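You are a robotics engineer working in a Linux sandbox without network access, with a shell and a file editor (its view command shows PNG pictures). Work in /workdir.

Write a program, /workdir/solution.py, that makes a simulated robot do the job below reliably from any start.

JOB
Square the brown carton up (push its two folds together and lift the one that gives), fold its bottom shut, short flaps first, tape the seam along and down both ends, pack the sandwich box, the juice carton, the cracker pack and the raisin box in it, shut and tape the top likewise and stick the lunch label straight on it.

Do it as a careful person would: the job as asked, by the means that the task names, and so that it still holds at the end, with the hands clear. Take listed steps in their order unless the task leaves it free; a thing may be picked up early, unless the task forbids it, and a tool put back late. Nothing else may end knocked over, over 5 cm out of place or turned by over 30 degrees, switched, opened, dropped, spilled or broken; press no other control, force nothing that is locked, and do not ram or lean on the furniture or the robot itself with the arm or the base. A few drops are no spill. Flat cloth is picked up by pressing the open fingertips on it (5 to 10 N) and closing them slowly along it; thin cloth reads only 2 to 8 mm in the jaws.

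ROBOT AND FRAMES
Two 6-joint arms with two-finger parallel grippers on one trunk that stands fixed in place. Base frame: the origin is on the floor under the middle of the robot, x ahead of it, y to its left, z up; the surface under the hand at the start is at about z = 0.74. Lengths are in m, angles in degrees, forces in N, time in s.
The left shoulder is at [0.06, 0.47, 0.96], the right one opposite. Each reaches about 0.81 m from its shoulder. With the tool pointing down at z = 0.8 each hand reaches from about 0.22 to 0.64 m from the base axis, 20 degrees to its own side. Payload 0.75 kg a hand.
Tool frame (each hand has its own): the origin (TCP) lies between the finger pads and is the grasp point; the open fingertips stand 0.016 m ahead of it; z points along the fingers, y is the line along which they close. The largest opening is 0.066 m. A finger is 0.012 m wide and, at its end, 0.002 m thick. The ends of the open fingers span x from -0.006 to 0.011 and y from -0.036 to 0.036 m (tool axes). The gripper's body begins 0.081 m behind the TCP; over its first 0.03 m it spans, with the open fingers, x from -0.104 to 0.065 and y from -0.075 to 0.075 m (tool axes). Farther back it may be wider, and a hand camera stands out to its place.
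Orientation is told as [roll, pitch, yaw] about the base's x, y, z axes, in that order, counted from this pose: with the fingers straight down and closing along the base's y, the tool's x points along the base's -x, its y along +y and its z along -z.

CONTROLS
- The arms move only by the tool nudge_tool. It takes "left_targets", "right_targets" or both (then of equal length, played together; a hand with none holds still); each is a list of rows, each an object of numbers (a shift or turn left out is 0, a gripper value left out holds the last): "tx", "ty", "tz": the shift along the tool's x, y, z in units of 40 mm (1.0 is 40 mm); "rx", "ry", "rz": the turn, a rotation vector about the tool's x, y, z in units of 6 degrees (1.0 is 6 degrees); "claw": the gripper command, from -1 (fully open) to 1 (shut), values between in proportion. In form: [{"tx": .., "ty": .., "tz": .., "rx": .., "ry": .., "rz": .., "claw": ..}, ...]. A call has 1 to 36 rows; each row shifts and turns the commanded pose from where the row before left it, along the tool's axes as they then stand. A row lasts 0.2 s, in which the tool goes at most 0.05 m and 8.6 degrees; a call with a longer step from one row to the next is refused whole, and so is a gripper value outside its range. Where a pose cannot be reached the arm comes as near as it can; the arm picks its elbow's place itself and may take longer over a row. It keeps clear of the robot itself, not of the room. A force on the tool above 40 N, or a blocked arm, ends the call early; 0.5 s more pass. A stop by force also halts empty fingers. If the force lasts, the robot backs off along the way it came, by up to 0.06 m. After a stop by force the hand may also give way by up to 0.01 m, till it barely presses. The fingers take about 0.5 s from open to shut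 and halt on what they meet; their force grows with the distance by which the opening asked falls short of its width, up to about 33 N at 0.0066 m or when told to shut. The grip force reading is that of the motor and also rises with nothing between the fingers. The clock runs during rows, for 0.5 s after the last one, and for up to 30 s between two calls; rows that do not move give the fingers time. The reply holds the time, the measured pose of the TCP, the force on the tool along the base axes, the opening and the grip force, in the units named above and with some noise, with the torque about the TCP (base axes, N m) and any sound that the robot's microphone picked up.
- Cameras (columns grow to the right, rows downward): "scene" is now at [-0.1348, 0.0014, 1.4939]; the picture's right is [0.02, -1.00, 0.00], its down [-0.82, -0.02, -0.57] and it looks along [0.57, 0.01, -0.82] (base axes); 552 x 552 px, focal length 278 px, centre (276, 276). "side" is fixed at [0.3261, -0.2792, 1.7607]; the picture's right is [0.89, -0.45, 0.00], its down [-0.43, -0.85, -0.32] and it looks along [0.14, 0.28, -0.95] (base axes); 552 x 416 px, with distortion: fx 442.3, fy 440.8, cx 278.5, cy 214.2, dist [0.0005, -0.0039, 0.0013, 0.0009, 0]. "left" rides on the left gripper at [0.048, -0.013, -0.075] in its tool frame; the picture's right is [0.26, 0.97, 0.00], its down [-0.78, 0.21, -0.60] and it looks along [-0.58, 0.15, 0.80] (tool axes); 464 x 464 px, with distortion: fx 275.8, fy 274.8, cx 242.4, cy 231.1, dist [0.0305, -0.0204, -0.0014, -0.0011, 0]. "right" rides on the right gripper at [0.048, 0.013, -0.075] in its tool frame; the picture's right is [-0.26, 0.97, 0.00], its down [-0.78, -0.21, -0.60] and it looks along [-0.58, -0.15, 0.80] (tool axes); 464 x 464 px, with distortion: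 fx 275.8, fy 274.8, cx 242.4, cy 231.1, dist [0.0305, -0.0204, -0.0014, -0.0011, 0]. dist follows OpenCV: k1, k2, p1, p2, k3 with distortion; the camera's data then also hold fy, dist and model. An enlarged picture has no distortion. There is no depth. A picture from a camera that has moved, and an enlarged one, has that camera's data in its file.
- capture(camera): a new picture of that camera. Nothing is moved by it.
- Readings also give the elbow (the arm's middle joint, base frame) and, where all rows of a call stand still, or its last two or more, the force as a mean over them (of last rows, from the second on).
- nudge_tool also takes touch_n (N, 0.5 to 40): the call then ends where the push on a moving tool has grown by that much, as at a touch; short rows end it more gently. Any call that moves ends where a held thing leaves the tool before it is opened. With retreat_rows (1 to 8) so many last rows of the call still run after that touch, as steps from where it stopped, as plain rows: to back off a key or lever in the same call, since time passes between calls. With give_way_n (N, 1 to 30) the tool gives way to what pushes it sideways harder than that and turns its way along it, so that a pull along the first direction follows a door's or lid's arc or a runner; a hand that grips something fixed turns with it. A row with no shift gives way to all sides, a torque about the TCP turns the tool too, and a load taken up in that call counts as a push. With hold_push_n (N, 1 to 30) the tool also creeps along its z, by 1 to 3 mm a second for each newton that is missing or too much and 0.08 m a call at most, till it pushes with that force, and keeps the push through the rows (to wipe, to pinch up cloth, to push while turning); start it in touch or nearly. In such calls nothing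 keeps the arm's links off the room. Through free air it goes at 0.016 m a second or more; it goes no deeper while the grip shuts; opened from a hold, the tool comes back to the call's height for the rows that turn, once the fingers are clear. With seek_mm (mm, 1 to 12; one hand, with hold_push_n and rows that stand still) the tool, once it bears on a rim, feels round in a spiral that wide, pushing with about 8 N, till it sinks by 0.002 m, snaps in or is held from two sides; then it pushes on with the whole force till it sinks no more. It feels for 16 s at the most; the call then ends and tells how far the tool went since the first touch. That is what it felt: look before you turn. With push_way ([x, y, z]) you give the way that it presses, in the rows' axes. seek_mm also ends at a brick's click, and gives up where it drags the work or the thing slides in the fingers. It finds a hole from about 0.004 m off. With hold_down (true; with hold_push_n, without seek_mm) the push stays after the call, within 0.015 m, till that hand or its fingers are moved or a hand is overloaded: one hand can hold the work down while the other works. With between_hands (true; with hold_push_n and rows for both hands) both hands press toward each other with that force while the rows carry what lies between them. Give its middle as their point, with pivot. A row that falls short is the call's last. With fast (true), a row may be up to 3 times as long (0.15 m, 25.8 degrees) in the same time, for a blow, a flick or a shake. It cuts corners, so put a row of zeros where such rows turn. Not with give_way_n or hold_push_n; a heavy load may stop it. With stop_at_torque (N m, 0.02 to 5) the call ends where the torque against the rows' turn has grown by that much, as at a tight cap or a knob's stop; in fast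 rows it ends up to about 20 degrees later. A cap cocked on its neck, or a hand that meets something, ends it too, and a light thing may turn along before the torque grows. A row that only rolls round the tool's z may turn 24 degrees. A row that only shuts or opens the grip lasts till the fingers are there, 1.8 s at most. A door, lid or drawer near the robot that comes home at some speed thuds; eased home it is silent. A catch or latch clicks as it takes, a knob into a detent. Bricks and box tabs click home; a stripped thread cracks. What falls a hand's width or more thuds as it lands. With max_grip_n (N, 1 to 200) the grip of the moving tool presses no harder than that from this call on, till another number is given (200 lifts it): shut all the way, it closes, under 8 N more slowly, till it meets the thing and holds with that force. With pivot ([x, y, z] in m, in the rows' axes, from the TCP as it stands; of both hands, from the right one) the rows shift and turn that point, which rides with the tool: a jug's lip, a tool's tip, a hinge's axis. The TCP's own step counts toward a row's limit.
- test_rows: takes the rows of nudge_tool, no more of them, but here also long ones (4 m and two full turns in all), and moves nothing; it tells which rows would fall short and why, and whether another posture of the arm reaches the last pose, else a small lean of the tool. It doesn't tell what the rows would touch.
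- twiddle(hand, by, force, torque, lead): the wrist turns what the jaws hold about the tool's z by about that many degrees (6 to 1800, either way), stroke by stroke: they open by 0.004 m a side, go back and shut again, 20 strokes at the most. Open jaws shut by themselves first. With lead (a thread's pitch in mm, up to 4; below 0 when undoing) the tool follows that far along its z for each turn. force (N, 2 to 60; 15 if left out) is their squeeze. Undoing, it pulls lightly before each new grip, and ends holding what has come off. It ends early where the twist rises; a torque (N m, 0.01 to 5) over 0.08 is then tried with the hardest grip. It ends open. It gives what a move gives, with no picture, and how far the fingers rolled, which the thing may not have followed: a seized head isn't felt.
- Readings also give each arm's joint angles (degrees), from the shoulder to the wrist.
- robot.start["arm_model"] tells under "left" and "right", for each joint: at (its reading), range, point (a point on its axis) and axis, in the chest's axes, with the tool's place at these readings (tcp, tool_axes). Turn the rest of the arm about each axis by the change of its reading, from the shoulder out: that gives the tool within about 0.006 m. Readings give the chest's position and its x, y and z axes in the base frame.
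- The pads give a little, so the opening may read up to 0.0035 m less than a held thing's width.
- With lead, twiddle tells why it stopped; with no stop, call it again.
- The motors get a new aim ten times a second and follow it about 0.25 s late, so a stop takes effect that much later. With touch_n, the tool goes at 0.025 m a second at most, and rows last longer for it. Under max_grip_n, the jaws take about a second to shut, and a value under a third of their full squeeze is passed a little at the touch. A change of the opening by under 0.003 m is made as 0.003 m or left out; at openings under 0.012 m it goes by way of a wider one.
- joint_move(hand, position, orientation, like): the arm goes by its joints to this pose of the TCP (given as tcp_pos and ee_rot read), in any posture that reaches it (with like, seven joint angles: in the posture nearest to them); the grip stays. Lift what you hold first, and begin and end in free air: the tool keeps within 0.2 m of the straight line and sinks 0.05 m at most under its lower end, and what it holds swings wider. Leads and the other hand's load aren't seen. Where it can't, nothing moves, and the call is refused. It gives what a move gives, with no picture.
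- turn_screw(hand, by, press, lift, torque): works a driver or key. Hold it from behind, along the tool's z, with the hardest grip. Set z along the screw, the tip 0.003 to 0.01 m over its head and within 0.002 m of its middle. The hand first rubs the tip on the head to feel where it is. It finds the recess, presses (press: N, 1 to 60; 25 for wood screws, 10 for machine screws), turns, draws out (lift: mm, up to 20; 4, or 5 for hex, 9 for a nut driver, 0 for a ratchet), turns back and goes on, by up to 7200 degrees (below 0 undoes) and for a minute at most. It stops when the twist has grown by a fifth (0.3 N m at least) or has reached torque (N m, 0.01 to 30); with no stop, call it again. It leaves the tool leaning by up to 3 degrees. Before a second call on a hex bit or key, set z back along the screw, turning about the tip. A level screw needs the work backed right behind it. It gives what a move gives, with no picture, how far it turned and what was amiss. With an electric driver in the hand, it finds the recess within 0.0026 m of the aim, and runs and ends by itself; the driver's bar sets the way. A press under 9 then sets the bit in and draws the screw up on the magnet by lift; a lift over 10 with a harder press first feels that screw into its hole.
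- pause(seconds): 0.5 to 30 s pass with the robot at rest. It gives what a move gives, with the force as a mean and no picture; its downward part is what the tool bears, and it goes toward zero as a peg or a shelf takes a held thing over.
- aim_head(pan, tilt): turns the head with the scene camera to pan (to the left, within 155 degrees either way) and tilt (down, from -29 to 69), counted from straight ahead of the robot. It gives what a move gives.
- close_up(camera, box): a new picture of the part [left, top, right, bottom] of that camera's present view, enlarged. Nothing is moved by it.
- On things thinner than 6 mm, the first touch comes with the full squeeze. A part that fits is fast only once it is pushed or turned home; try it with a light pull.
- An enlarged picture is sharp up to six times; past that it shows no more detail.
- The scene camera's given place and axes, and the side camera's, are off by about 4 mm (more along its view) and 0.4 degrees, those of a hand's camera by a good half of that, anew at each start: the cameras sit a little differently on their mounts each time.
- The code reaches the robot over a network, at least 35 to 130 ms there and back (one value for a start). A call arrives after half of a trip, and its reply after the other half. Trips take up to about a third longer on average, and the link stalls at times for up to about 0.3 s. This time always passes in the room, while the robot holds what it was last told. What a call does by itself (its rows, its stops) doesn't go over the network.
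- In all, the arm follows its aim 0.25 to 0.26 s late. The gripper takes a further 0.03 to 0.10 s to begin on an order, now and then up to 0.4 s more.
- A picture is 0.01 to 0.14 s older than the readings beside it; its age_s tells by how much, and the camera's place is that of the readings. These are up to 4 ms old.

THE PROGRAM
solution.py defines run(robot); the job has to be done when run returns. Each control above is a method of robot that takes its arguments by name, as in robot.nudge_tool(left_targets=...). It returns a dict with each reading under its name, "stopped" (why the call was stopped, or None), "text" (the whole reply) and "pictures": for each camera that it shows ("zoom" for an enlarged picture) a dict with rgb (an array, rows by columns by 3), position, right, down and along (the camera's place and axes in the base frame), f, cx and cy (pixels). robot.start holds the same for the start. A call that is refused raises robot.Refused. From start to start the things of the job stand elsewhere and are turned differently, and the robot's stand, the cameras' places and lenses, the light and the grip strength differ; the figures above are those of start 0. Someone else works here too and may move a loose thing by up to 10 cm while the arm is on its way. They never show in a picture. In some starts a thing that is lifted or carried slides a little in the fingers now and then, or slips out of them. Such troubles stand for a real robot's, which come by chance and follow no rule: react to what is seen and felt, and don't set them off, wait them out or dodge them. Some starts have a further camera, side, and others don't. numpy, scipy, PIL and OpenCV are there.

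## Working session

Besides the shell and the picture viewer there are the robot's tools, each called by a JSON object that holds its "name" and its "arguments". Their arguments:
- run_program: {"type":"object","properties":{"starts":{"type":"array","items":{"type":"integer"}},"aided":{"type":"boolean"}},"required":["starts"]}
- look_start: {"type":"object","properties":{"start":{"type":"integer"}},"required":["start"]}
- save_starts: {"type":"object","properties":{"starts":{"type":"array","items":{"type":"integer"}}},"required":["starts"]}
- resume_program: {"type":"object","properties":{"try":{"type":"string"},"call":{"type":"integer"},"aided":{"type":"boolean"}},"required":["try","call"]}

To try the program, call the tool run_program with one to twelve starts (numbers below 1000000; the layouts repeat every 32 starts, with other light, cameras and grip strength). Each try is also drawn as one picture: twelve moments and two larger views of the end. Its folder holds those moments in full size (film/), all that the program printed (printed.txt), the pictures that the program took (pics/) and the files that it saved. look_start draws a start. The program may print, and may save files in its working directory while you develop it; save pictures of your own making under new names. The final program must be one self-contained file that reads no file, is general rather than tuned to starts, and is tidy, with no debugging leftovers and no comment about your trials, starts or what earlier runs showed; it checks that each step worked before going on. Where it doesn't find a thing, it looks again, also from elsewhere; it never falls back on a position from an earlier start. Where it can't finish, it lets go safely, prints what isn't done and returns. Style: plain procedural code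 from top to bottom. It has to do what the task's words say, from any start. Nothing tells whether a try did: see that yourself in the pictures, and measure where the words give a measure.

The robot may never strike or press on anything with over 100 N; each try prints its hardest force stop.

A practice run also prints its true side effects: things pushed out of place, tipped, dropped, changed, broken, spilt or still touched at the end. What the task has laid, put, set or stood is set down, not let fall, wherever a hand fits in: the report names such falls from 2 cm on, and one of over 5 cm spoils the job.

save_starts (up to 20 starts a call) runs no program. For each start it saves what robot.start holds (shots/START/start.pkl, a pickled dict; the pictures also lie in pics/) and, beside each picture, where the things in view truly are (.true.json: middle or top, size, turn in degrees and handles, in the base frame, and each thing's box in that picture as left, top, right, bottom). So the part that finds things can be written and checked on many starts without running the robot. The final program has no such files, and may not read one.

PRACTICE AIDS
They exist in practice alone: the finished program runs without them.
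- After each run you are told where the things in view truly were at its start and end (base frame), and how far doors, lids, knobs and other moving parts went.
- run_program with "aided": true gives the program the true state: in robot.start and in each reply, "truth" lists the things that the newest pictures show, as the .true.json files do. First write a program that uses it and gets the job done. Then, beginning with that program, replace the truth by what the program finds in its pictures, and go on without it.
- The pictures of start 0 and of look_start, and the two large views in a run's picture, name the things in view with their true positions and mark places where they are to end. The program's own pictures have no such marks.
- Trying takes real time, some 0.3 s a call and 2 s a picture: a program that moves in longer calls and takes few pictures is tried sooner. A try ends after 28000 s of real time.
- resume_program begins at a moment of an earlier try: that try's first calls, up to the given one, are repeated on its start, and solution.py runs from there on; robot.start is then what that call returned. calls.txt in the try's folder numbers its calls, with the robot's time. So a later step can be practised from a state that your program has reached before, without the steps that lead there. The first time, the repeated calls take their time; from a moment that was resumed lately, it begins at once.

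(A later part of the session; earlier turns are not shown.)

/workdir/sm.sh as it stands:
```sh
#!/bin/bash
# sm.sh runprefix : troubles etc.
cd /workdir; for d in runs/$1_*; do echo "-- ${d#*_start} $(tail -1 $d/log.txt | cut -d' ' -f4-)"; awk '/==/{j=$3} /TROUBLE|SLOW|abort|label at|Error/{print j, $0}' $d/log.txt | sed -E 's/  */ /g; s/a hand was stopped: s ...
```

{"name": "run_program", "arguments": {"starts": [97,132,102,107,101,110], "aided": true}}

```text
start 97: the program ran to its end; ended at 1012 s after 528 calls; force stops 0; side effects: none; picture: runs/101_start97/film.png
truly, at the start (base frame, m): brown carton middle [0.397, 0.088, 0.742], turned -73.0 degrees; sandwich box middle [0.479, 0.525, 0.764], turned -38.0 degrees; brown carton inside top [0.354, 0.075, 0.818], turned -73.0 degrees; juice carton middle [0.431, 0.463, 0.763], turned -38.0 degrees; cracker pack middle [0.385, 0.406, 0.758], turned -38.0 degrees; raisin box middle [0.342, 0.351, 0.755], turned -38.0 degrees; lunch label middle [0.447, -0.247, 0.815], turned -95.0 degrees; lunch tray middle [0.412, 0.44, 0.745], turned -38.0 degrees; brown carton front bottom flap middle [0.312, 0.061, 0.742], turned to 0.0 degrees (shut 90.0, open 0.0); brown carton left bottom flap middle [0.307, 0.091, 0.748], turned to 0.0 degrees (shut 90.0, open 0.0); brown carton back bottom flap middle [0.357, -0.082, 0.751], turned to 0.0 degrees (shut 90.0, open 0.0); brown carton left wall middle [0.388, 0.117, 0.748], turned to 2.0 degrees (shut 90.0, open 0.0); brown carton back wall middle [0.442, -0.055, 0.751], turned to 178.0 degrees (shut 90.0, open 0.0); brown carton left top flap middle [0.469, 0.142, 0.748], turned to 0.0 degrees (shut 90.0, open 0.0); brown carton front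 top flap middle [0.481, 0.115, 0.742], turned to 0.0 degrees (shut 90.0, open 0.0); brown carton back top flap middle [0.526, -0.028, 0.751], turned to 0.0 degrees (shut 90.0, open 0.0)
truly, at the end (base frame, m): brown carton middle [0.386, 0.024, 0.792], turned -29.0 degrees; sandwich box middle [0.295, -0.008, 0.767], turned 61.0 degrees; juice carton middle [0.407, -0.068, 0.766], turned 61.0 degrees; cracker pack middle [0.357, -0.03, 0.757], turned -120.0 degrees; raisin box middle [0.364, -0.013, 0.782], turned 61.0 degrees; lunch label middle [0.341, -0.063, 0.845], turned -119.0 degrees; red tape gun middle [0.295, -0.328, 0.769], turned -94.0 degrees; lunch tray middle [0.412, 0.44, 0.745], turned -38.0 degrees; brown carton back wall middle [0.316, -0.112, 0.792], turned to 92.0 degrees (shut 90.0, open 0.0); brown carton back top flap middle [0.334, -0.079, 0.843], turned to 90.1 degrees (shut 90.0, open 0.0); label feeder middle [0.473, -0.249, 0.777], turned -96.0 degrees
truly, parts that move: brown carton front bottom flap turns from 90 (shut) to 0 (open) degrees: 0 at the start, -1.7 to 90.3 on the way, 90 at the end; brown carton left bottom flap turns from 90 (shut) to 0 (open) degrees: 0 at the start, 0 to 134 on the way, 89.7 at the end; brown carton back bottom flap turns from 90 (shut) to 0 (open) degrees: 0 at the start, 0 to 90.3 on the way, 90 at the end; brown carton left wall turns from 90 (shut) to 0 (open) degrees: 2 at the start, 2 to 134.7 on the way, 88 at the end; brown carton back wall turns from 90 (shut) to 0 (open) degrees: 178 at the start, 45.3 to 178 on the way, 92 at the end; brown carton left top flap turns from 90 (shut) to 0 (open) degrees: 0 at the start, 0 to 123.5 on the way, 89.9 at the end; brown carton front top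 flap turns from 90 (shut) to 0 (open) degrees: 0 at the start, 0 to 90.3 on the way, 90.2 at the end; brown carton back top flap turns from 90 (shut) to 0 (open) degrees: 0 at the start, -2.5 to 90.3 on the way, 90.1 at the end
The carton is packed, taped and labelled.

start 132: the program ran to its end; ended at 1092 s after 561 calls; force stops 1, the hardest at 48 N; side effects: none; picture: runs/101_start132/film.png
truly, at the start (base frame, m): brown carton middle [0.454, 0.088, 0.742], turned -88.0 degrees; sandwich box middle [0.513, 0.387, 0.764], turned -86.0 degrees; brown carton inside top [0.409, 0.086, 0.819], turned -88.0 degrees; juice carton middle [0.435, 0.382, 0.763], turned -86.0 degrees; cracker pack middle [0.362, 0.378, 0.758], turned -86.0 degrees; raisin box middle [0.292, 0.373, 0.755], turned -86.0 degrees; lunch label middle [0.497, -0.257, 0.815], turned -59.0 degrees; cane basket middle [0.545, -0.478, 0.76], turned -90.0 degrees; red napkin middle [0.573, -0.495, 0.765], its own corners [[0.52, -0.403, 0.746], [0.52, -0.548, 0.747], [0.6, -0.587, 0.789], [0.634, -0.407, 0.746]], 35% lying open; lunch tray middle [0.405, 0.38, 0.745], turned -86.0 degrees; red tape gun middle [0.314, -0.306, 0.769], turned -103.0 degrees; teal t-shirt middle [0.707, 0.509, 0.788], its own corners (two of the hem, then the upper outer ends) [[0.716, 0.415, 0.748], [0.689, 0.519, 0.746], [0.836, 0.428, 0.756], [0.648, 0.44, 0.745]], the middle of its top edge [0.74, 0.619, 0.749], 12% lying open; brown carton left wall middle [0.453, 0.118, 0.748], turned to 2.0 degrees (shut 90.0, open 0.0); label feeder middle [0.519, -0.244, 0.777], turned -59.0 degrees; brown carton left bottom flap middle [0.368, 0.115, 0.748], turned to 0.0 degrees (shut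 90.0, open 0.0); brown carton left top flap middle [0.538, 0.121, 0.748], turned to 0.0 degrees (shut 90.0, open 0.0)
truly, at the end (base frame, m): brown carton middle [0.385, 0.016, 0.792], turned -29.0 degrees; sandwich box middle [0.295, -0.014, 0.767], turned 61.0 degrees; brown carton inside top [0.348, -0.051, 0.748], turned -29.0 degrees; juice carton middle [0.41, -0.073, 0.766], turned 60.0 degrees; cracker pack middle [0.356, -0.041, 0.757], turned 61.0 degrees; raisin box middle [0.366, -0.024, 0.782], turned -118.0 degrees; lunch label middle [0.349, -0.072, 0.845], turned -119.0 degrees; red tape gun middle [0.309, -0.324, 0.769], turned -94.0 degrees; lunch tray middle [0.405, 0.38, 0.745], turned -86.0 degrees; brown carton back wall middle [0.316, -0.121, 0.792], turned to 92.1 degrees (shut 90.0, open 0.0); brown carton back top flap middle [0.334, -0.088, 0.843], turned to 90.2 degrees (shut 90.0, open 0.0)
truly, parts that move: brown carton left wall turns from 90 (shut) to 0 (open) degrees: 2 at the start, 2 to 135 on the way, 87.9 at the end; brown carton left bottom flap turns from 90 (shut) to 0 (open) degrees: 0 at the start, 0 to 131.2 on the way, 89.7 at the end; brown carton left top flap turns from 90 (shut) to 0 (open) degrees: 0 at the start, 0 to 123.6 on the way, 89.9 at the end; brown carton front bottom flap turns from 90 (shut) to 0 (open) degrees: 0 at the start, -1.3 to 90.3 on the way, 90 at the end; brown carton back bottom flap turns from 90 (shut) to 0 (open) degrees: 0.4 at the start, 0.3 to 90.4 on the way, 90 at the end; brown carton back wall turns from 90 (shut) to 0 (open) degrees: 178 at the start, 45 to 178 on the way, 92.1 at the end; brown carton front top flap turns from 90 (shut) to 0 (open) degrees: 0 at the start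, -1 to 90.4 on the way, 90.2 at the end; brown carton back top flap turns from 90 (shut) to 0 (open) degrees: 0 at the start, -1.4 to 90.3 on the way, 90.2 at the end
Starting the step anew, since a move was cut short (stopped in row 1 (left hand): the force on the tool passed its limit at 48 N (the readings are from after the stop)).
The carton is packed, taped and labelled.

start 102: the program ran to its end; ended at 372 s after 212 calls; force stops 0; side effects: none; picture: runs/101_start102/film.png
truly, at the start (base frame, m): brown carton middle [0.469, -0.058, 0.742], turned -111.0 degrees; sandwich box middle [0.574, 0.123, 0.764], turned -175.0 degrees; brown carton inside top [0.428, -0.042, 0.818], turned -111.0 degrees; juice carton middle [0.568, 0.201, 0.763], turned -175.0 degrees; cracker pack middle [0.561, 0.274, 0.758], turned -175.0 degrees; raisin box middle [0.556, 0.344, 0.755], turned -175.0 degrees; lunch label middle [0.558, -0.362, 0.815], turned -98.0 degrees; brown carton back bottom flap middle [0.333, -0.166, 0.751], turned to 0.0 degrees (shut 90.0, open 0.0); brown carton front bottom flap middle [0.386, -0.026, 0.742], turned to 0.0 degrees (shut 90.0, open 0.0); brown carton left bottom flap middle [0.4, 0.001, 0.748], turned to 0.0 degrees (shut 90.0, open 0.0); brown carton back wall middle [0.416, -0.198, 0.751], turned to 178.0 degrees (shut 90.0, open 0.0); brown carton left wall middle [0.48, -0.029, 0.748], turned to 2.0 degrees (shut 90.0, open 0.0); lunch tray middle [0.565, 0.231, 0.745], turned -175.0 degrees; brown carton back top flap middle [0.499, -0.229, 0.751], turned to 0.0 degrees (shut 90.0, open 0.0); brown carton front top flap middle [0.552, -0.089, 0.742], turned to 0.0 degrees (shut 90.0, open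 0.0); brown carton left top flap middle [0.559, -0.059, 0.748], turned to 0.0 degrees (shut 90.0, open 0.0)
truly, at the end (base frame, m): brown carton middle [0.362, -0.024, 0.742], turned -74.0 degrees; sandwich box middle [0.574, 0.123, 0.764], turned -175.0 degrees; brown carton inside top [0.319, -0.036, 0.818], turned -74.0 degrees; juice carton middle [0.568, 0.201, 0.763], turned -175.0 degrees; cracker pack middle [0.561, 0.274, 0.758], turned -175.0 degrees; raisin box middle [0.556, 0.344, 0.755], turned -175.0 degrees; lunch label middle [0.558, -0.362, 0.815], turned -98.0 degrees; brown carton back bottom flap middle [0.31, -0.165, 0.834], turned to 0.4 degrees (shut 90.0, open 0.0); red tape gun middle [0.406, -0.472, 0.769], turned -80.0 degrees; brown carton right bottom flap middle [0.326, -0.208, 0.786], turned to -0.0 degrees (shut 90.0, open 0.0); brown carton back wall middle [0.396, -0.141, 0.834], turned to 144.0 degrees (shut 90.0, open 0.0); brown carton right wall middle [0.408, -0.185, 0.786], turned to 36.0 degrees (shut 90.0, open 0.0)
truly, parts that move: brown carton back bottom flap turns from 90 (shut) to 0 (open) degrees: 0 at the start, 0 to 0.4 on the way, 0.4 at the end; brown carton front bottom flap turns from 90 (shut) to 0 (open) degrees: 0 at the start, 0 to 0.3 on the way, 0.2 at the end; brown carton left bottom flap turns from 90 (shut) to 0 (open) degrees: 0 at the start, 0 to 0 on the way, -0 at the end; brown carton back wall turns from 90 (shut) to 0 (open) degrees: 178 at the start, 91.5 to 178 on the way, 144 at the end; brown carton left wall turns from 90 (shut) to 0 (open) degrees: 2 at the start, 2 to 88.5 on the way, 36 at the end; brown carton back top flap turns from 90 (shut) to 0 (open) degrees: 0 at the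 start, 0 to 0.1 on the way, 0.1 at the end; brown carton front top flap turns from 90 (shut) to 0 (open) degrees: 0 at the start, 0 to 1.1 on the way, 0.8 at the end; brown carton left top flap turns from 90 (shut) to 0 (open) degrees: 0 at the start, 0 to 0 on the way, 0 at the end
Starting the step anew, since a move was cut short (out of reach).
Starting the step anew, since a move was cut short (out of reach).
Starting the step anew, since a move was cut short (out of reach).
Starting the step anew, since the left hand has met something.
Starting the step anew, since the left hand has met something.
Starting the step anew, since the left hand has met something.
Stopped, since the left hand has met something. Not done: square the carton up; stand it bottom up; fold the short bottom flaps; turn it for taping; fold the long bottom flaps; tape the bottom; lay it on its end; stand it upright; pack the sandwich box; pack the juice carton; pack the cracker pack; pack the raisin box; fold the short top flaps; turn it for taping; fold the long top flaps; tape the top; stick the label on

start 107: the program ran to its end; ended at 1082 s after 561 calls; force stops 0; side effects: none; picture: runs/101_start107/film.png
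truly, at the start (base frame, m): brown carton middle [0.324, 0.022, 0.742], turned -114.0 degrees; sandwich box middle [0.465, 0.264, 0.764], turned -91.0 degrees; brown carton inside top [0.283, 0.04, 0.818], turned -114.0 degrees; juice carton middle [0.387, 0.266, 0.763], turned -91.0 degrees; cracker pack middle [0.314, 0.267, 0.758], turned -91.0 degrees; raisin box middle [0.244, 0.268, 0.755], turned -91.0 degrees; lunch label middle [0.43, -0.331, 0.815], turned -66.0 degrees; brown carton back top flap middle [0.343, -0.151, 0.751], turned to 0.0 degrees (shut 90.0, open 0.0); brown carton back wall middle [0.262, -0.114, 0.751], turned to 178.0 degrees (shut 90.0, open 0.0); brown carton front top flap middle [0.405, -0.015, 0.742], turned to 0.0 degrees (shut 90.0, open 0.0); brown carton left top flap middle [0.414, 0.014, 0.748], turned to 0.0 degrees (shut 90.0, open 0.0); brown carton left wall middle [0.336, 0.049, 0.748], turned to 2.0 degrees (shut 90.0, open 0.0); brown carton back bottom flap middle [0.181, -0.078, 0.751], turned to 0.0 degrees (shut 90.0, open 0.0); brown carton front bottom flap middle [0.243, 0.059, 0.742], turned to 0.0 degrees (shut 90.0, open 0.0); brown carton left bottom flap middle [0.259, 0.085, 0.748], turned to 0.0 degrees (shut 90.0, open 0.0); lunch tray middle [0.357, 0.266, 0.745], turned -91.0 degrees
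truly, at the end (base frame, m): brown carton middle [0.382, 0.016, 0.792], turned -29.0 degrees; sandwich box middle [0.29, -0.016, 0.767], turned -118.0 degrees; juice carton middle [0.402, -0.071, 0.766], turned -119.0 degrees; cracker pack middle [0.351, -0.041, 0.757], turned -119.0 degrees; raisin box middle [0.362, -0.02, 0.782], turned 62.0 degrees; lunch label middle [0.337, -0.067, 0.845], turned -118.0 degrees; red tape gun middle [0.282, -0.423, 0.769], turned -96.0 degrees; lunch tray middle [0.357, 0.266, 0.745], turned -91.0 degrees; label feeder middle [0.454, -0.32, 0.777], turned -66.0 degrees; brown carton back wall middle [0.31, -0.12, 0.792], turned to 91.0 degrees (shut 90.0, open 0.0); brown carton back top flap middle [0.329, -0.086, 0.843], turned to 90.2 degrees (shut 90.0, open 0.0); cane basket middle [0.495, -0.578, 0.76], turned -90.0 degrees
truly, parts that move: brown carton back top flap turns from 90 (shut) to 0 (open) degrees: 0 at the start, -1.4 to 90.3 on the way, 90.2 at the end; brown carton back wall turns from 90 (shut) to 0 (open) degrees: 178 at the start, 45 to 178 on the way, 91 at the end; brown carton front top flap turns from 90 (shut) to 0 (open) degrees: 0 at the start, 0 to 90.3 on the way, 90.2 at the end; brown carton left top flap turns from 90 (shut) to 0 (open) degrees: 0 at the start, 0 to 123 on the way, 89.9 at the end; brown carton left wall turns from 90 (shut) to 0 (open) degrees: 2 at the start, 2 to 135 on the way, 89 at the end; brown carton back bottom flap turns from 90 (shut) to 0 (open) degrees: 0 at the start, 0 to 90.4 on the way, 90 at the end; brown carton front bottom flap turns from 90 (shut) to 0 (open) degrees: 0 at the start, -1.5 to 90.3 on the way, 90 at the end; brown carton left bottom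 flap turns from 90 (shut) to 0 (open) degrees: 0 at the start, 0 to 131.3 on the way, 89.7 at the end
Starting the step anew, since a move was cut short (stopped in row 6 (right hand): the held thing left the tool).
The carton is packed, taped and labelled.

start 101: the program ran to its end; ended at 1052 s after 538 calls; force stops 0; side effects: none; picture: runs/101_start101/film.png
truly, at the start (base frame, m): brown carton middle [0.331, -0.054, 0.742], turned -115.0 degrees; sandwich box middle [0.475, 0.236, 0.764], turned -90.0 degrees; brown carton inside top [0.291, -0.035, 0.819], turned -115.0 degrees; juice carton middle [0.397, 0.237, 0.763], turned -90.0 degrees; cracker pack middle [0.324, 0.237, 0.758], turned -90.0 degrees; raisin box middle [0.254, 0.238, 0.755], turned -90.0 degrees; lunch label middle [0.438, -0.364, 0.815], turned -97.0 degrees; brown carton left wall middle [0.344, -0.027, 0.749], turned to 2.0 degrees (shut 90.0, open 0.0); brown carton left top flap middle [0.421, -0.063, 0.749], turned to 0.0 degrees (shut 90.0, open 0.0); brown carton front top flap middle [0.411, -0.092, 0.742], turned to 0.0 degrees (shut 90.0, open 0.0); brown carton back wall middle [0.267, -0.19, 0.751], turned to 178.0 degrees (shut 90.0, open 0.0); brown carton back top flap middle [0.347, -0.228, 0.751], turned to 0.0 degrees (shut 90.0, open 0.0); brown carton left bottom flap middle [0.267, 0.009, 0.749], turned to 0.0 degrees (shut 90.0, open 0.0); brown carton front bottom flap middle [0.251, -0.016, 0.742], turned to 0.0 degrees (shut 90.0, open 0.0); brown carton back bottom flap middle [0.187, -0.152, 0.751], turned to 0.0 degrees (shut 90.0, open 0.0); lunch tray middle [0.367, 0.237, 0.745], turned -90.0 degrees
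truly, at the end (base frame, m): brown carton middle [0.378, -0.006, 0.792], turned -32.0 degrees; sandwich box middle [0.285, -0.033, 0.767], turned -123.0 degrees; brown carton inside top [0.338, -0.071, 0.748], turned -32.0 degrees; juice carton middle [0.394, -0.094, 0.766], turned -121.0 degrees; cracker pack middle [0.345, -0.058, 0.757], turned -123.0 degrees; raisin box middle [0.355, -0.041, 0.782], turned 59.0 degrees; lunch label middle [0.336, -0.088, 0.845], turned -121.0 degrees; red tape gun middle [0.291, -0.451, 0.769], turned -94.0 degrees; label feeder middle [0.463, -0.367, 0.777], turned -97.0 degrees; brown carton back wall middle [0.303, -0.14, 0.792], turned to 92.6 degrees (shut 90.0, open 0.0); lunch tray middle [0.367, 0.237, 0.745], turned -90.0 degrees; brown carton back top flap middle [0.323, -0.107, 0.843], turned to 90.3 degrees (shut 90.0, open 0.0); brown carton right top flap middle [0.398, -0.11, 0.839], turned to 89.9 degrees (shut 90.0, open 0.0)
truly, parts that move: brown carton left wall turns from 90 (shut) to 0 (open) degrees: 2 at the start, 2 to 135 on the way, 87.4 at the end; brown carton left top flap turns from 90 (shut) to 0 (open) degrees: 0 at the start, 0 to 123.1 on the way, 89.9 at the end; brown carton front top flap turns from 90 (shut) to 0 (open) degrees: 0 at the start, -0.1 to 90.3 on the way, 90.2 at the end; brown carton back wall turns from 90 (shut) to 0 (open) degrees: 178 at the start, 45 to 178 on the way, 92.6 at the end; brown carton back top flap turns from 90 (shut) to 0 (open) degrees: 0 at the start, -1.4 to 90.3 on the way, 90.3 at the end; brown carton left bottom flap turns from 90 (shut) to 0 (open) degrees: 0 at the start, 0 to 133.4 on the way, 89.7 at the end; brown carton front bottom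 flap turns from 90 (shut) to 0 (open) degrees: 0 at the start, -1.5 to 90.3 on the way, 90 at the end; brown carton back bottom flap turns from 90 (shut) to 0 (open) degrees: 0 at the start, -1.4 to 90.4 on the way, 90 at the end
The carton is packed, taped and labelled.

start 110: the program ran to its end; ended at 1077 s after 543 calls; force stops 0; side effects: none; picture: runs/101_start110/film.png
truly, at the start (base frame, m): brown carton middle [0.386, -0.039, 0.742], turned -112.0 degrees; sandwich box middle [0.42, 0.177, 0.764], turned -167.0 degrees; brown carton inside top [0.345, -0.022, 0.818], turned -112.0 degrees; juice carton middle [0.402, 0.253, 0.763], turned -167.0 degrees; cracker pack middle [0.385, 0.324, 0.758], turned -167.0 degrees; raisin box middle [0.369, 0.392, 0.755], turned -167.0 degrees; lunch label middle [0.409, -0.391, 0.815], turned -68.0 degrees; brown carton back bottom flap middle [0.248, -0.145, 0.751], turned to 0.0 degrees (shut 90.0, open 0.0); brown carton front bottom flap middle [0.304, -0.006, 0.742], turned to 0.0 degrees (shut 90.0, open 0.0); brown carton left bottom flap middle [0.318, 0.021, 0.748], turned to 0.0 degrees (shut 90.0, open 0.0); brown carton back wall middle [0.33, -0.178, 0.751], turned to 178.0 degrees (shut 90.0, open 0.0); brown carton left wall middle [0.397, -0.011, 0.748], turned to 2.0 degrees (shut 90.0, open 0.0); brown carton left top flap middle [0.476, -0.043, 0.748], turned to 0.0 degrees (shut 90.0, open 0.0); brown carton back top flap middle [0.412, -0.211, 0.751], turned to 0.0 degrees (shut 90.0, open 0.0); brown carton front top flap middle [0.468, -0.072, 0.742], turned to 0.0 degrees (shut 90.0, open 0.0); lunch tray middle [0.395, 0.282, 0.745], turned -166.0 degrees
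truly, at the end (base frame, m): brown carton middle [0.371, -0.01, 0.792], turned -30.0 degrees; sandwich box middle [0.277, -0.048, 0.767], turned -119.0 degrees; brown carton inside top [0.333, -0.077, 0.748], turned -30.0 degrees; juice carton middle [0.39, -0.102, 0.766], turned -120.0 degrees; cracker pack middle [0.338, -0.071, 0.757], turned -120.0 degrees; raisin box middle [0.35, -0.05, 0.782], turned -120.0 degrees; lunch label middle [0.327, -0.097, 0.845], turned -120.0 degrees; red tape gun middle [0.277, -0.47, 0.769], turned -95.0 degrees; label feeder middle [0.433, -0.381, 0.777], turned -68.0 degrees; lunch tray middle [0.395, 0.282, 0.745], turned -166.0 degrees; brown carton back wall middle [0.3, -0.146, 0.792], turned to 92.2 degrees (shut 90.0, open 0.0); brown carton back top flap middle [0.319, -0.113, 0.843], turned to 90.2 degrees (shut 90.0, open 0.0); brown carton right top flap middle [0.394, -0.113, 0.839], turned to 89.9 degrees (shut 90.0, open 0.0); brown carton left top flap middle [0.276, -0.043, 0.839], turned to 89.9 degrees (shut 90.0, open 0.0)
truly, parts that move: brown carton back bottom flap turns from 90 (shut) to 0 (open) degrees: 0 at the start, -0.5 to 90.4 on the way, 90 at the end; brown carton front bottom flap turns from 90 (shut) to 0 (open) degrees: 0 at the start, -1.4 to 90.3 on the way, 90 at the end; brown carton left bottom flap turns from 90 (shut) to 0 (open) degrees: 0 at the start, 0 to 133.7 on the way, 89.7 at the end; brown carton back wall turns from 90 (shut) to 0 (open) degrees: 178 at the start, 45 to 178 on the way, 92.2 at the end; brown carton left wall turns from 90 (shut) to 0 (open) degrees: 2 at the start, 2 to 135 on the way, 87.8 at the end; brown carton left top flap turns from 90 (shut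) to 0 (open) degrees: 0 at the start, 0 to 122.1 on the way, 89.9 at the end; brown carton back top flap turns from 90 (shut) to 0 (open) degrees: 0 at the start, -1.3 to 90.3 on the way, 90.2 at the end; brown carton front top flap turns from 90 (shut) to 0 (open) degrees: 0 at the start, 0 to 90.3 on the way, 90.2 at the end
The carton is packed, taped and labelled.
```

```bash
cd /workdir && ls && ./sm.sh 101 2>&1 | head -80
```

```text
__pycache__
_a.txt
_b.txt
_e.py
_t.py
ck
dev.py
dr.sh
dry.py
drylib.py
ed.py
exp.py
fin.py
lay.py
lg.sh
mk.sh
mont.py
nv.py
off.py
old
pics
pk.py
probe.py
raw.py
runs
sh.py
shots
sm.sh
solution.py
src
start0
t1.py
t10.py
t11.py
t12.py
t13.py
t14.py
t15.py
t2.py
t20.py
t3.py
t4.py
t5.py
t6.py
t7.py
t8.py
t9.py
tp.py
v
vs.py
zz.sh
-- 101 t=1051 cpu=71
17 [538] label at [ 0.004 -0.017 0.625] label [ 8. -15. 53.] yaw 1.0 0 [0.844, 0.845] n538
-- 102 t=372 cpu=22
1 [97] TROUBLE a move was cut short (out of reach)
1 [118] TROUBLE a move was cut short (out of reach)
1 [139] TROUBLE a move was cut short (out of reach)
1 [176] TROUBLE the left hand has met something
1 [188] TROUBLE the left hand has met something
1 [200] TROUBLE the left hand has met something
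-- 107 t=1081 cpu=73
6 [197] TROUBLE a move was cut short (stopped in row 6 (right hand): the held thing left the tool)
17 [561] label at [-0. -0.018 1.5 ] label [ 1. -17. 53.] yaw 1.0 0 [0.845, 0.845] n561
-- 110 t=1076 cpu=72
17 [543] label at [ 0.002 -0.021 -1.5 ] label [ 5. -20. 53.] yaw 0.0 0 [0.844, 0.845] n543
-- 132 t=1091 cpu=71
12 [358] TROUBLE a move was cut short (stopped in row 1 (left hand): the force on the tool passed its limit at
17 [561] label at [ 0.007 -0.019 0. ] label [ 11. -17. 53.] yaw 0.0 0 [0.845, 0.845] n561
-- 97 t=1012 cpu=70
17 [528] label at [ 0.001 -0.02 -1.625] label [ 3. -21. 53.] yaw 0.0 0 [0.845, 0.845] n528
```

```bash
cd /workdir && cat sm.sh lg.sh mk.sh; wc -l src/*; ./lg.sh 101_start102 1 220 | head -120
```

```text
#!/bin/bash
# sm.sh runprefix : troubles etc.
cd /workdir; for d in runs/$1_*; do echo "-- ${d#*_start} $(tail -1 $d/log.txt | cut -d' ' -f4-)"; awk '/==/{j=$3} /TROUBLE|SLOW|abort|label at|Error/{print j, $0}' $d/log.txt | sed -E 's/  */ /g; s/a hand was stopped: stopped//' | cut -c1-${2:-110} | awk '!(/label at/ && !s++)'; done
#!/bin/bash
# lg.sh run fromjob [width]
d=$(ls -d /workdir/runs/*${1} | tail -1); awk "/== ${2:-0} /{f=1} f" $d/log.txt | sed -E 's/  */ /g; s/\[ /[/g; s/ \]/]/g; s/([^0-9])0\.([0-9])/\1.\2/g; s/([0-9])\.0?([] ])/\1\2/g; s/([0-9][0-9]\.[0-9])[0-9]+/\1/g' | cut -c1-${3:-190}
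#!/bin/bash
# mk.sh 'python settings' [exp.py] : dev build
cd /workdir; cat src/[0-8]*.py dev.py $2 > solution.py; echo "$1" >> solution.py; python3 -m py_compile solution.py && echo built
   530 src/00_base.py
   313 src/10_vision.py
   109 src/20_flat.py
   155 src/30_things.py
   190 src/40_carton.py
   284 src/45_square.py
   132 src/50_shut.py
   277 src/55_tape.py
   211 src/60_pack.py
    83 src/80_run.py
  2284 total
[59] == 1 square_up t=110 cpu=6
[61] seen on its side [.446 -.131] [-111 90 0 0 0 0] .010 | m[.443 -.128 .746] y-111 t0 
[64] room .147
[64] here [.445 -.131 -111.1 .01] 841.5
[64] place [.395 -.11 -75 .045] 5.010
[64] place [-.056 0] 9.480
[64] hold left (-.02, np.float64(-25.0), 24) 2
[65] hold right (-.02, np.float64(50.0), 12) 0
[68] confirm [0 0 0] 0
[69] l p[.469 .003 .768] d[.6 .3 3.7] a.5 F[-3.4 5.4 16.6] w.0657 q[49 53 65 -3 38 2]
[69] r p[.39 -.212 .77] d[-1.2 -2.4 1.1] a.5 F[-2.2 -2.3 19.3] w.066 q[39 27 114 -4 27 12]
[71] lag [3 2] [-2 1]
[72] lag [3 2] [-2 1]
[76] seen on its side [.394 -.107] [-74 88 0 0 0 0] .020 | m[.392 -.104 .746] y-74 t0 
[79] room .147
[79] here [.395 -.106 -74.4 .05] 6.296
[79] place [.395 -.11 -75 .045] 5.010
[83] confirm [-1 -1 0] 483
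[87] table 2.100 [-5.8 8.1 18.1]
[91] table 2.000 [-6 -3.1 14.9]
[93] l p[.344 .074 .76] d[1.2 2.7 .7] a.2 F[-5.3 7.6 2.3] w.0 q[55 34 105 -6 20 75]
[93] r p[.434 -.259 .777] d[-1.7 -2 -.9] a.8 F[-.9 -1.1 -3.1] w.066 q[19 30 111 42 36 -31]
[97] left hand out of reach, approached as far as the arm can: row 9 (row 9: the arm can't take that pose from this posture; short by .003 m and 2 degre
[97] TROUBLE a move was cut short (out of reach)
[101] heard: thud
[106] seen on its side [.392 -.122] [-74 58 0 0 0 0] .020 | m[.39 -.119 .784] y-74 t0 
[110] confirm [0 0 0] 0
[114] table 2.100 [-5.7 10.6 12.1]
[116] l p[.342 .045 .765] d[-1 .2 1] a.3 F[-5.3 8.2 3.7] w.0 q[57 36 100 -7 22 78]
[116] r p[.43 -.263 .85] d[-.1 -.9 -1.3] a.4 F[-3.2 -1.2 2.3] w.066 q[18 19 111 35 44 -21]
[118] left hand out of reach, approached as far as the arm can: row 10 (row 10: the arm can't take that pose from this posture; short by .003 m and 2 deg
[118] TROUBLE a move was cut short (out of reach)
[127] seen on its side [.39 -.118] [-74 58 0 0 0 0] .020 | m[.388 -.114 .784] y-74 t0 
[131] confirm [-1 1 0] 66
[135] table 2.600 [-3 4.9 11.2]
[137] l p[.341 .05 .766] d[1.5 1.3 .7] a.2 F[-5.3 9.1 2.2] w.0 q[57 36 101 -7 22 79]
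[137] r p[.428 -.258 .85] d[-1.4 .2 -.9] a.3 F[-4.1 -1.8 2.6] w.066 q[19 19 111 35 44 -21]
[139] left hand out of reach, approached as far as the arm can: row 10 (row 10: the arm can't take that pose from this posture; short by .005 m and 2 deg
[139] TROUBLE a move was cut short (out of reach)
[148] seen on its side [.387 -.111] [-73 58 0 0 0 0] .010 | m[.385 -.108 .784] y-73 t0 
[152] confirm [0 0 0] 0
[156] table 2.100 [-10.2 15.7 23.8]
[158] l p[.335 .057 .765] d[.3 1.7 .3] a.4 F[-3.8 8.1 2.6] w.0 q[57 35 103 -8 21 81]
[158] r p[.425 -.252 .849] d[-2.5 -1 -2.3] a.7 F[-7.3 -2.9 1.8] w.066 q[20 19 111 35 44 -20]
[171] seen on its side [.382 -.086] [-74 55 0 0 0 0] .020 | m[.379 -.082 .788] y-74 t0 
[175] confirm [-1 0 0] 235
[176] TROUBLE the left hand has met something
[183] seen on its side [.381 -.085] [-74 55 0 0 0 0] .020 | m[.379 -.082 .788] y-74 t0 
[187] confirm [0 -1 0] 59
[188] TROUBLE the left hand has met something
[195] seen on its side [.38 -.086] [-74 54 0 0 0 0] .020 | m[.379 -.082 .788] y-74 t0 
[199] confirm [0 0 0] 0
[200] TROUBLE the left hand has met something
[212] == end t=372 cpu=22
```

```bash
cd /workdir && cat src/45_square.py
```

```text
# ---------------------------------------------- squaring up and turning over

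OUTER_TIP = vec(0.002, -0.033, 0.016)


def on_flat(hand, flat, across, azimuth, lean):
    """The open fingertips on the flat carton."""
    point, way = vec(-0.13, across, 0.01) if hand == "left" else vec(0.09, across, 0.013), flat[2] + 90 + azimuth
    return tip_at(placed(lying(flat, TABLE), point), axes(heading(way, lean), y=heading(way + 90)))


def drag_flat(flat, goal):
    def cost(x):
        ground = footprint(x, FLAT)
        return crowding(ground, 0.025, ("carton", "gun handle")) + crowding(ground) / 30 + lack(x[0] - S["edge"], 0.05) / 3

    places, ways = bowed_way(flat, goal, cost), {}
    for h in HANDS:
        holds = product((-0.02, 0, 0.02, 0.05), SIDE[h] * vec(50, 25, 0, 75), (12, 24, 36))
        hold = min(holds, key=lambda hold: strain(h, [on_flat(h, x, *hold) for x in places[::2]]) + hold[2])
        note("hold", h, hold, round(strain(h, [on_flat(h, x, *hold) for x in places[::2]])))
        ways[h] = [on_flat(h, x, *hold) for x in places]
        approach(h, [shifted(ways[h][0], 0.06 * Z)] + ways[h], grip=0.066)
    move(*[shifted(way[0], 0.012 * Z) for way in ways.values()])
    confirm_carton()
    move(*[way[0] for way in ways.values()], speed=0.04, push={h: -6 * Z for h in HANDS}, least=3)
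    st()
    ends = {h: pose_of(h)[0] + way[-1][0] - way[0][0] for h, way in ways.items()}
    move(*ways.values(), speed=0.05)
    for _ in range(2):  # the arms trail behind under the friction
        move(*[shifted(aim_of(h), np.clip(ends[h] - pose_of(h)[0], -0.01, 0.01) * (1, 1, 0)) for h in HANDS], speed=0.03)
        note("lag", *[(1000 * (ends[h] - pose_of(h)[0]))[:2].round() for h in HANDS])
    move(*[shifted(way[-1], 0.07 * Z) for way in ways.values()], push={h: 0 * Z for h in HANDS})


def leaning(lean):
    return axes(vec(sind(lean), 0.15, -cosd(lean)), x=-Y)


def slid(angle, slide):
    """How far the bottom wall has been pushed to the right when the short walls are at this angle."""
    return np.interp(angle, slide[1:], (0, slide[0]))


def at_left_fold(flat, slide, angle, gap=0.0):
    point = vec(-0.18 + slid(angle, slide) - gap, 0, np.interp(angle, (14, 32, 60), (0.002, 0.007, 0.012)))
    return compose(lying(flat, TABLE), tip_at(point, leaning(np.interp(angle, (15, 50, 88), (20, 22, 43)))))


def at_right_fold(flat, slide, angle, gap=0.0, lean=-24):
    point = vec(0.03 + slid(angle, slide) + SHORT * cosd(angle) + gap, 0, np.interp(angle, (14, 40), (0.002, CARD)) + SHORT * sind(angle))
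    return compose(lying(flat, TABLE), (point - leaning(lean) @ OUTER_TIP, leaning(lean)))


def squaring_ways(flat, slide, first=2):
    angles = np.linspace(first, 88, 4)
    return {"left": [at_left_fold(flat, slide, first, 0.015)] + [at_left_fold(flat, slide, a) for a in angles],
            "right": [at_right_fold(flat, slide, first, 0.015)] + [at_right_fold(flat, slide, a) for a in angles]
            + [at_right_fold(flat, slide, a, lean=-18) for a in (110, 134)]}


def moved_along(x, by):
    return x[:3] + np.r_[by * heading(x[2])[:2], 0]


def squaring_cost(x):
    flat, slide = x[:3], (x[3], 32, 80)
    room = 2 * crowding(footprint(flat, FLAT), 0.03)
    support = 10 * lack(placed(lying(flat, TABLE), np.array([(-0.18, -0.05, 0), (0.18, -0.05, 0)]))[:, 0].min() - S["edge"], 0.005)
    tube = lying(moved_along(flat, x[3] - SHORT / 2), ON_SIDE)
    clamps = {h: [compose(tube, clamping(h, FIRST_ROLL, gap)) for gap in (0, 0.02)] for h in HANDS}
    return room + support + strains(squaring_ways(flat, slide)) + strains(clamps) + 10 * lack(0.14 - x[3], 0)


def feel_table(hand, pose):
    """Touch the table under this pose with a fingertip; returns how much higher it lies than thought."""
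    down = (TABLE - placed(pose, S["point"][hand])[2]) * Z
    go(hand, shifted(pose, down + 0.008 * Z), speed=0.04)
    check_free(hand, 0.006)
    free = force_on(hand)[2]
    for height in (0.002, 0, -0.002):
        go(hand, shifted(pose, down + height * Z), speed=0.02)
        if force_on(hand)[2] > free + 12:
            break
    higher = placed(pose_of(hand), S["point"][hand])[2] - TABLE
    note("table", round(1000 * higher, 1), force_on(hand))
    return np.clip(higher + 0.0005, -0.003, 0.006) * Z


def push_folds(flat, first, distance):
    """Push the folds together till the right one rises, lift it, and bend the walls on till they stay square."""
    slide, u = (distance, max(first, 32), max(first + 10, 80)), heading(flat[2])
    S["point"]["right"] = OUTER_TIP
    ways = squaring_ways(flat, slide, first)
    for h, way in ways.items():
        approach(h, [shifted(way[0], 0.08 * Z)] + way, grip=0 if h == "left" else 0.066)
    move(*[shifted(way[0], 0.018 * Z) for way in ways.values()], speed=0.08)
    confirm_carton()
    lift = {h: feel_table(h, way[0]) if h == "left" or first < 5 else 0 * Z for h, way in ways.items()}
    reach = max((way[0][0] - shoulder(h))[0] * norm((way[0][0] - shoulder(h))[:2]) for h, way in ways.items())
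    firm = min(20, 3.2 / reach)  # a farther arm gives way more

    def left(angle, gap=0.0):
        return shifted(at_left_fold(flat, slide, angle, gap), lift["left"])

    def right(angle, gap=0.0, lean=-24):
        return shifted(at_right_fold(flat, slide, angle, gap, lean), lift["right"])

    move(left(first, 0.015), right(first, 0.015), speed=0.05)
    move(left(first), right(first), speed=0.03)
    st()
    for angles, squeeze, press, options in (((2,), firm, 0, dict(least=8, rest=3)), ((6, 14), firm, 0, dict(speed=0.03, rest=2)),
                                            ((20, 26, 32), 6, 3, dict(speed=0.06)), ((42, 52, 62, 72, 80, 88), 2, 4, dict(speed=0.06))):
        angles = [a for a in angles if a >= first]
        if angles:
            move([left(a) for a in angles], [right(a) for a in angles], push={"left": squeeze * u, "right": -squeeze * u - press * Z}, **options)
            watch(angles[-1])
    go("right", right(88, lean=-18), push=-1.5 * u - 9 * Z, least=3)
    go("left", shifted(left(88, 0.02), 0.01 * Z), push=0 * Z)
    step("left", 0.15 * Z - 0.05 * u)
    note_carton("on its side", moved_along(flat, distance - SHORT / 2))
    park("left")
    arc = [right(a, lean=-18) for a in np.linspace(88, 134, 7)]
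    go("right", arc[1:], push=-u - 5 * Z, speed=0.07)
    call("pause", seconds=20)
    watch("over")
    go("right", arc[-2::-1], push=-4 * Z, speed=0.07)
    step("right", 0.02 * Z, push=0 * Z)
    S["point"]["right"] = 0.016 * Z
    step("right", 0.06 * Z + 0.08 * u)


def square_up():
    see_carton("on its side")
    if abs(S["skew"]) < 7:
        return True
    if S["skew"] > 82:
        note_carton("on its side", find_flat_carton()[0], 88)
    x, angle = S["carton"], 90 - S["skew"]
    if angle > 2:
        flat, first = moved_along(x, SHORT / 2 * (1 - cosd(angle))), min(angle, 75)

        def cost(slide):
            ground = footprint(moved_along(flat, slide - SHORT / 2), (END, TIP))
            return slide + 4 * crowding(ground) + strains(squaring_ways(flat, (slide, first, first + 10), first))

        return push_folds(flat, first, min(np.arange(0, 0.13, 0.01), key=cost))
    make_room()
    here = min((np.r_[x, slide] for slide in np.arange(0.13, 0, -0.01)), key=lambda place: squaring_cost(place) + 10 * abs(place[3] - 0.12))
    note("here", here, squaring_cost(here))
    there = best_place(squaring_cost, vec(max(0.39, S["edge"] + 0.08), 0.02, -90, 0.12), (0.02, 0.02, 6, 0.02))
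    apart = norm((here - there)[:3] * (1, 1, 0.003))
    if apart > 0.06 or (apart > 0.005 and squaring_cost(here) > squaring_cost(there) + 2 + 8 * S["drags"]):
        drag_flat(x, there[:3])
        S["drags"] += 1
        note_carton("on its side", there, 88)
    else:
        S["drags"] = 0
        push_folds(x, 2, here[3])


# Half the distance between the clamped walls, the place held on them, the height of the origin while it rolls,
# and how far the hands lean back at first.
FIRST_ROLL, SECOND_ROLL = (END, vec(0, -0.012, 0.038), TABLE + 0.165, 45), (FLANK, vec(0, -0.02, 0.02), TABLE + 0.183, 25)


def clamping(hand, roll, gap=0.0):
    """The open fingertips on a wall, in axes whose x runs from the left hand to the right one."""
    s, up = -SIDE[hand], rx(roll[3]) @ Z
    return tip_at(roll[1] - s * (roll[0] + gap) * X, axes(s * cosd(9) * X - sind(9) * up, x=-up))


def clamp_ways(frames, roll):
    """The hands' ways as they close in on the carton, take it through these frames and draw back."""
    gaps = [0.015] + [0] * len(frames) + [0.02]
    return {h: [compose(frame, clamping(h, roll, gap)) for frame, gap in zip(frames[:1] + frames + frames[-1:], gaps)] for h in HANDS}


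def rolled(start, end, roll):
    """The frames of a carton that is lifted, has its near side turned up and is set down."""
    frames = [start]
    for t in np.linspace(0, 1, 7):
        p, R = blend(start, end, t)
        frames.append((vec(p[0], p[1], roll[2]), R @ rx(-90 * t)))
    return frames + [(end[0] - 0.004 * Z, end[1] @ rx(-90))]


def carry_carton(frames, roll):
    ways, a, b = clamp_ways(frames, roll), frames[0][1][:, 0], frames[-1][1][:, 0]
    for h in HANDS:
        approach(h, [shifted(ways[h][0], 0.1 * Z + 0.01 * SIDE[h] * a)] + ways[h], grip=0.066)
    move(*[way[0] for way in ways.values()])
    confirm_carton()
    move(*[way[1] for way in ways.values()], speed=0.04)
    move(*[way[1] for way in ways.values()], push={"left": 10 * a, "right": -10 * a}, least=3)
    watch("clamped")
    move(*[way[2:-2] for way in ways.values()], speed=0.08, push={"left": 10 * b, "right": -10 * b})
    watch("rolled")
    move(*[way[-2] for way in ways.values()], speed=0.05)
    watch("set down")
    move(*[way[-1] for way in ways.values()], push={h: 0 * Z for h in HANDS}, speed=0.06)
    move(*[shifted(ways[h][-1], 0.13 * Z + 0.02 * SIDE[h] * b) for h in HANDS])


def stand_bottom_up():
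    if see_carton("on its side", "bottom up") == "bottom up":
        return True
    if abs(S["skew"]) > 12:
        square_up()
        return False
    start = lying(moved_along(S["carton"], FIRST_ROLL[1][2] * sind(S["skew"])), ON_SIDE)

    def cost(x):
        carton = lying(x, ON_FLAPS)
        return cramped(x, 0.08) + strains(clamp_ways(rolled(start, carton, FIRST_ROLL), FIRST_ROLL)) + creasing_cost(carton, 140)

    goal = best_place(cost, vec(max(0.365, S["edge"] + 0.085), -0.01, -90), (0.02, 0.02, 6))
    carry_carton(rolled(start, lying(goal, ON_FLAPS), FIRST_ROLL), FIRST_ROLL)
    note_carton("bottom up", goal)


LEFT_FLAP = tip_at(vec(0, 0.077, 0.0925), axes(-cosd(30) * Z - sind(30) * X, x=-X))
NEAR_FLAP = [tip_at(vec(0.01, -0.077, 0.096), axes(-cosd(lean) * Z - sind(lean) * X, x=X)) for lean in (11, 24)]


def righting_way(x, goal):
    """The left hand's way as it takes the carton by a long flap from lying on its end to standing upright."""
    corners, way = slab(vec(-END, -FLANK, -LID), 2 * END * X, 2 * FLANK * Y, (LID + TIP) * Z), []
    for t in np.linspace(0, 1, 9):
        p, R = blend(compose(lying(x, ON_END), TOWARD_ROBOT), lying(goal + (0, 0, 180), ON_BOTTOM), t)
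        way.append(compose((vec(p[0], p[1], TABLE - (corners @ R[2]).min() + 0.012 * abs(sind(180 * t)) ** 0.5), R), LEFT_FLAP))
    return [compose(way[0], (-0.06 * Z, np.eye(3)))] + way


def packing_place():
    return vec(max(0.36, S["edge"] + 0.085), 0, -105)


def lay_on_end():
    if see_carton("bottom up", "on its end") == "on its end":
        return True
    start = lying((*S["carton"][:2], wrap(S["carton"][2] + 20, 180) - 110), ON_FLAPS)

    def cost(x):
        ways = clamp_ways(rolled(start, lying(x - (0, 0, 90), ON_END), SECOND_ROLL), SECOND_ROLL)
        return cramped(x - (0.03, 0, 0), 0.06) + strains(ways) + strain("left", righting_way(x, packing_place())[:5])

    goal = best_place(cost, vec(max(0.425, S["edge"] + 0.11), 0, -10), (0.02, 0.02, 6))
    carry_carton(rolled(start, lying(goal - (0, 0, 90), ON_END), SECOND_ROLL), SECOND_ROLL)
    note_carton("on its end", goal)


def stand_upright():
    if see_carton("on its end", "upright") == "upright":
        return True
    x = S["carton"]

    def cost(goal):
        carton = lying(goal, ON_BOTTOM)
        mark("carton", carton, (-END, -FLANK, 0), (END, FLANK, TIP))
        packing = sum(strain("left", stowing_way(lying(goal + (0, 0, 180), ON_BOTTOM), name)[::2])
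                      + min(easiest_grasp(name, S["at"][name])[0], 25) for name in PACKS)
        return cramped(goal, 0.07) + strain("left", righting_way(x, goal)) + packing + creasing_cost(carton, 130)

    goal = best_place(cost, packing_place(), (0.02, 0.02, 6))
    note_carton("on its end", x, S["skew"], S["flaps"])
    way = righting_way(x, goal)
    approach("left", way, grip=0.05)
    pinch_flap("left", way[1])
    go("left", way[2:], speed=0.08, spin=25)
    watch("righted")
    note_carton("upright", goal)
    jaws("left", 0.03)
    step("left", 0.07 * Z)


def pinch_flap(hand, grasp):
    go(hand, compose(grasp, (-0.045 * Z, np.eye(3))))
    confirm_carton()
    go(hand, grasp, speed=0.07)
    jaws(hand, 0, 4)
    note("flap", width_of(hand))
```

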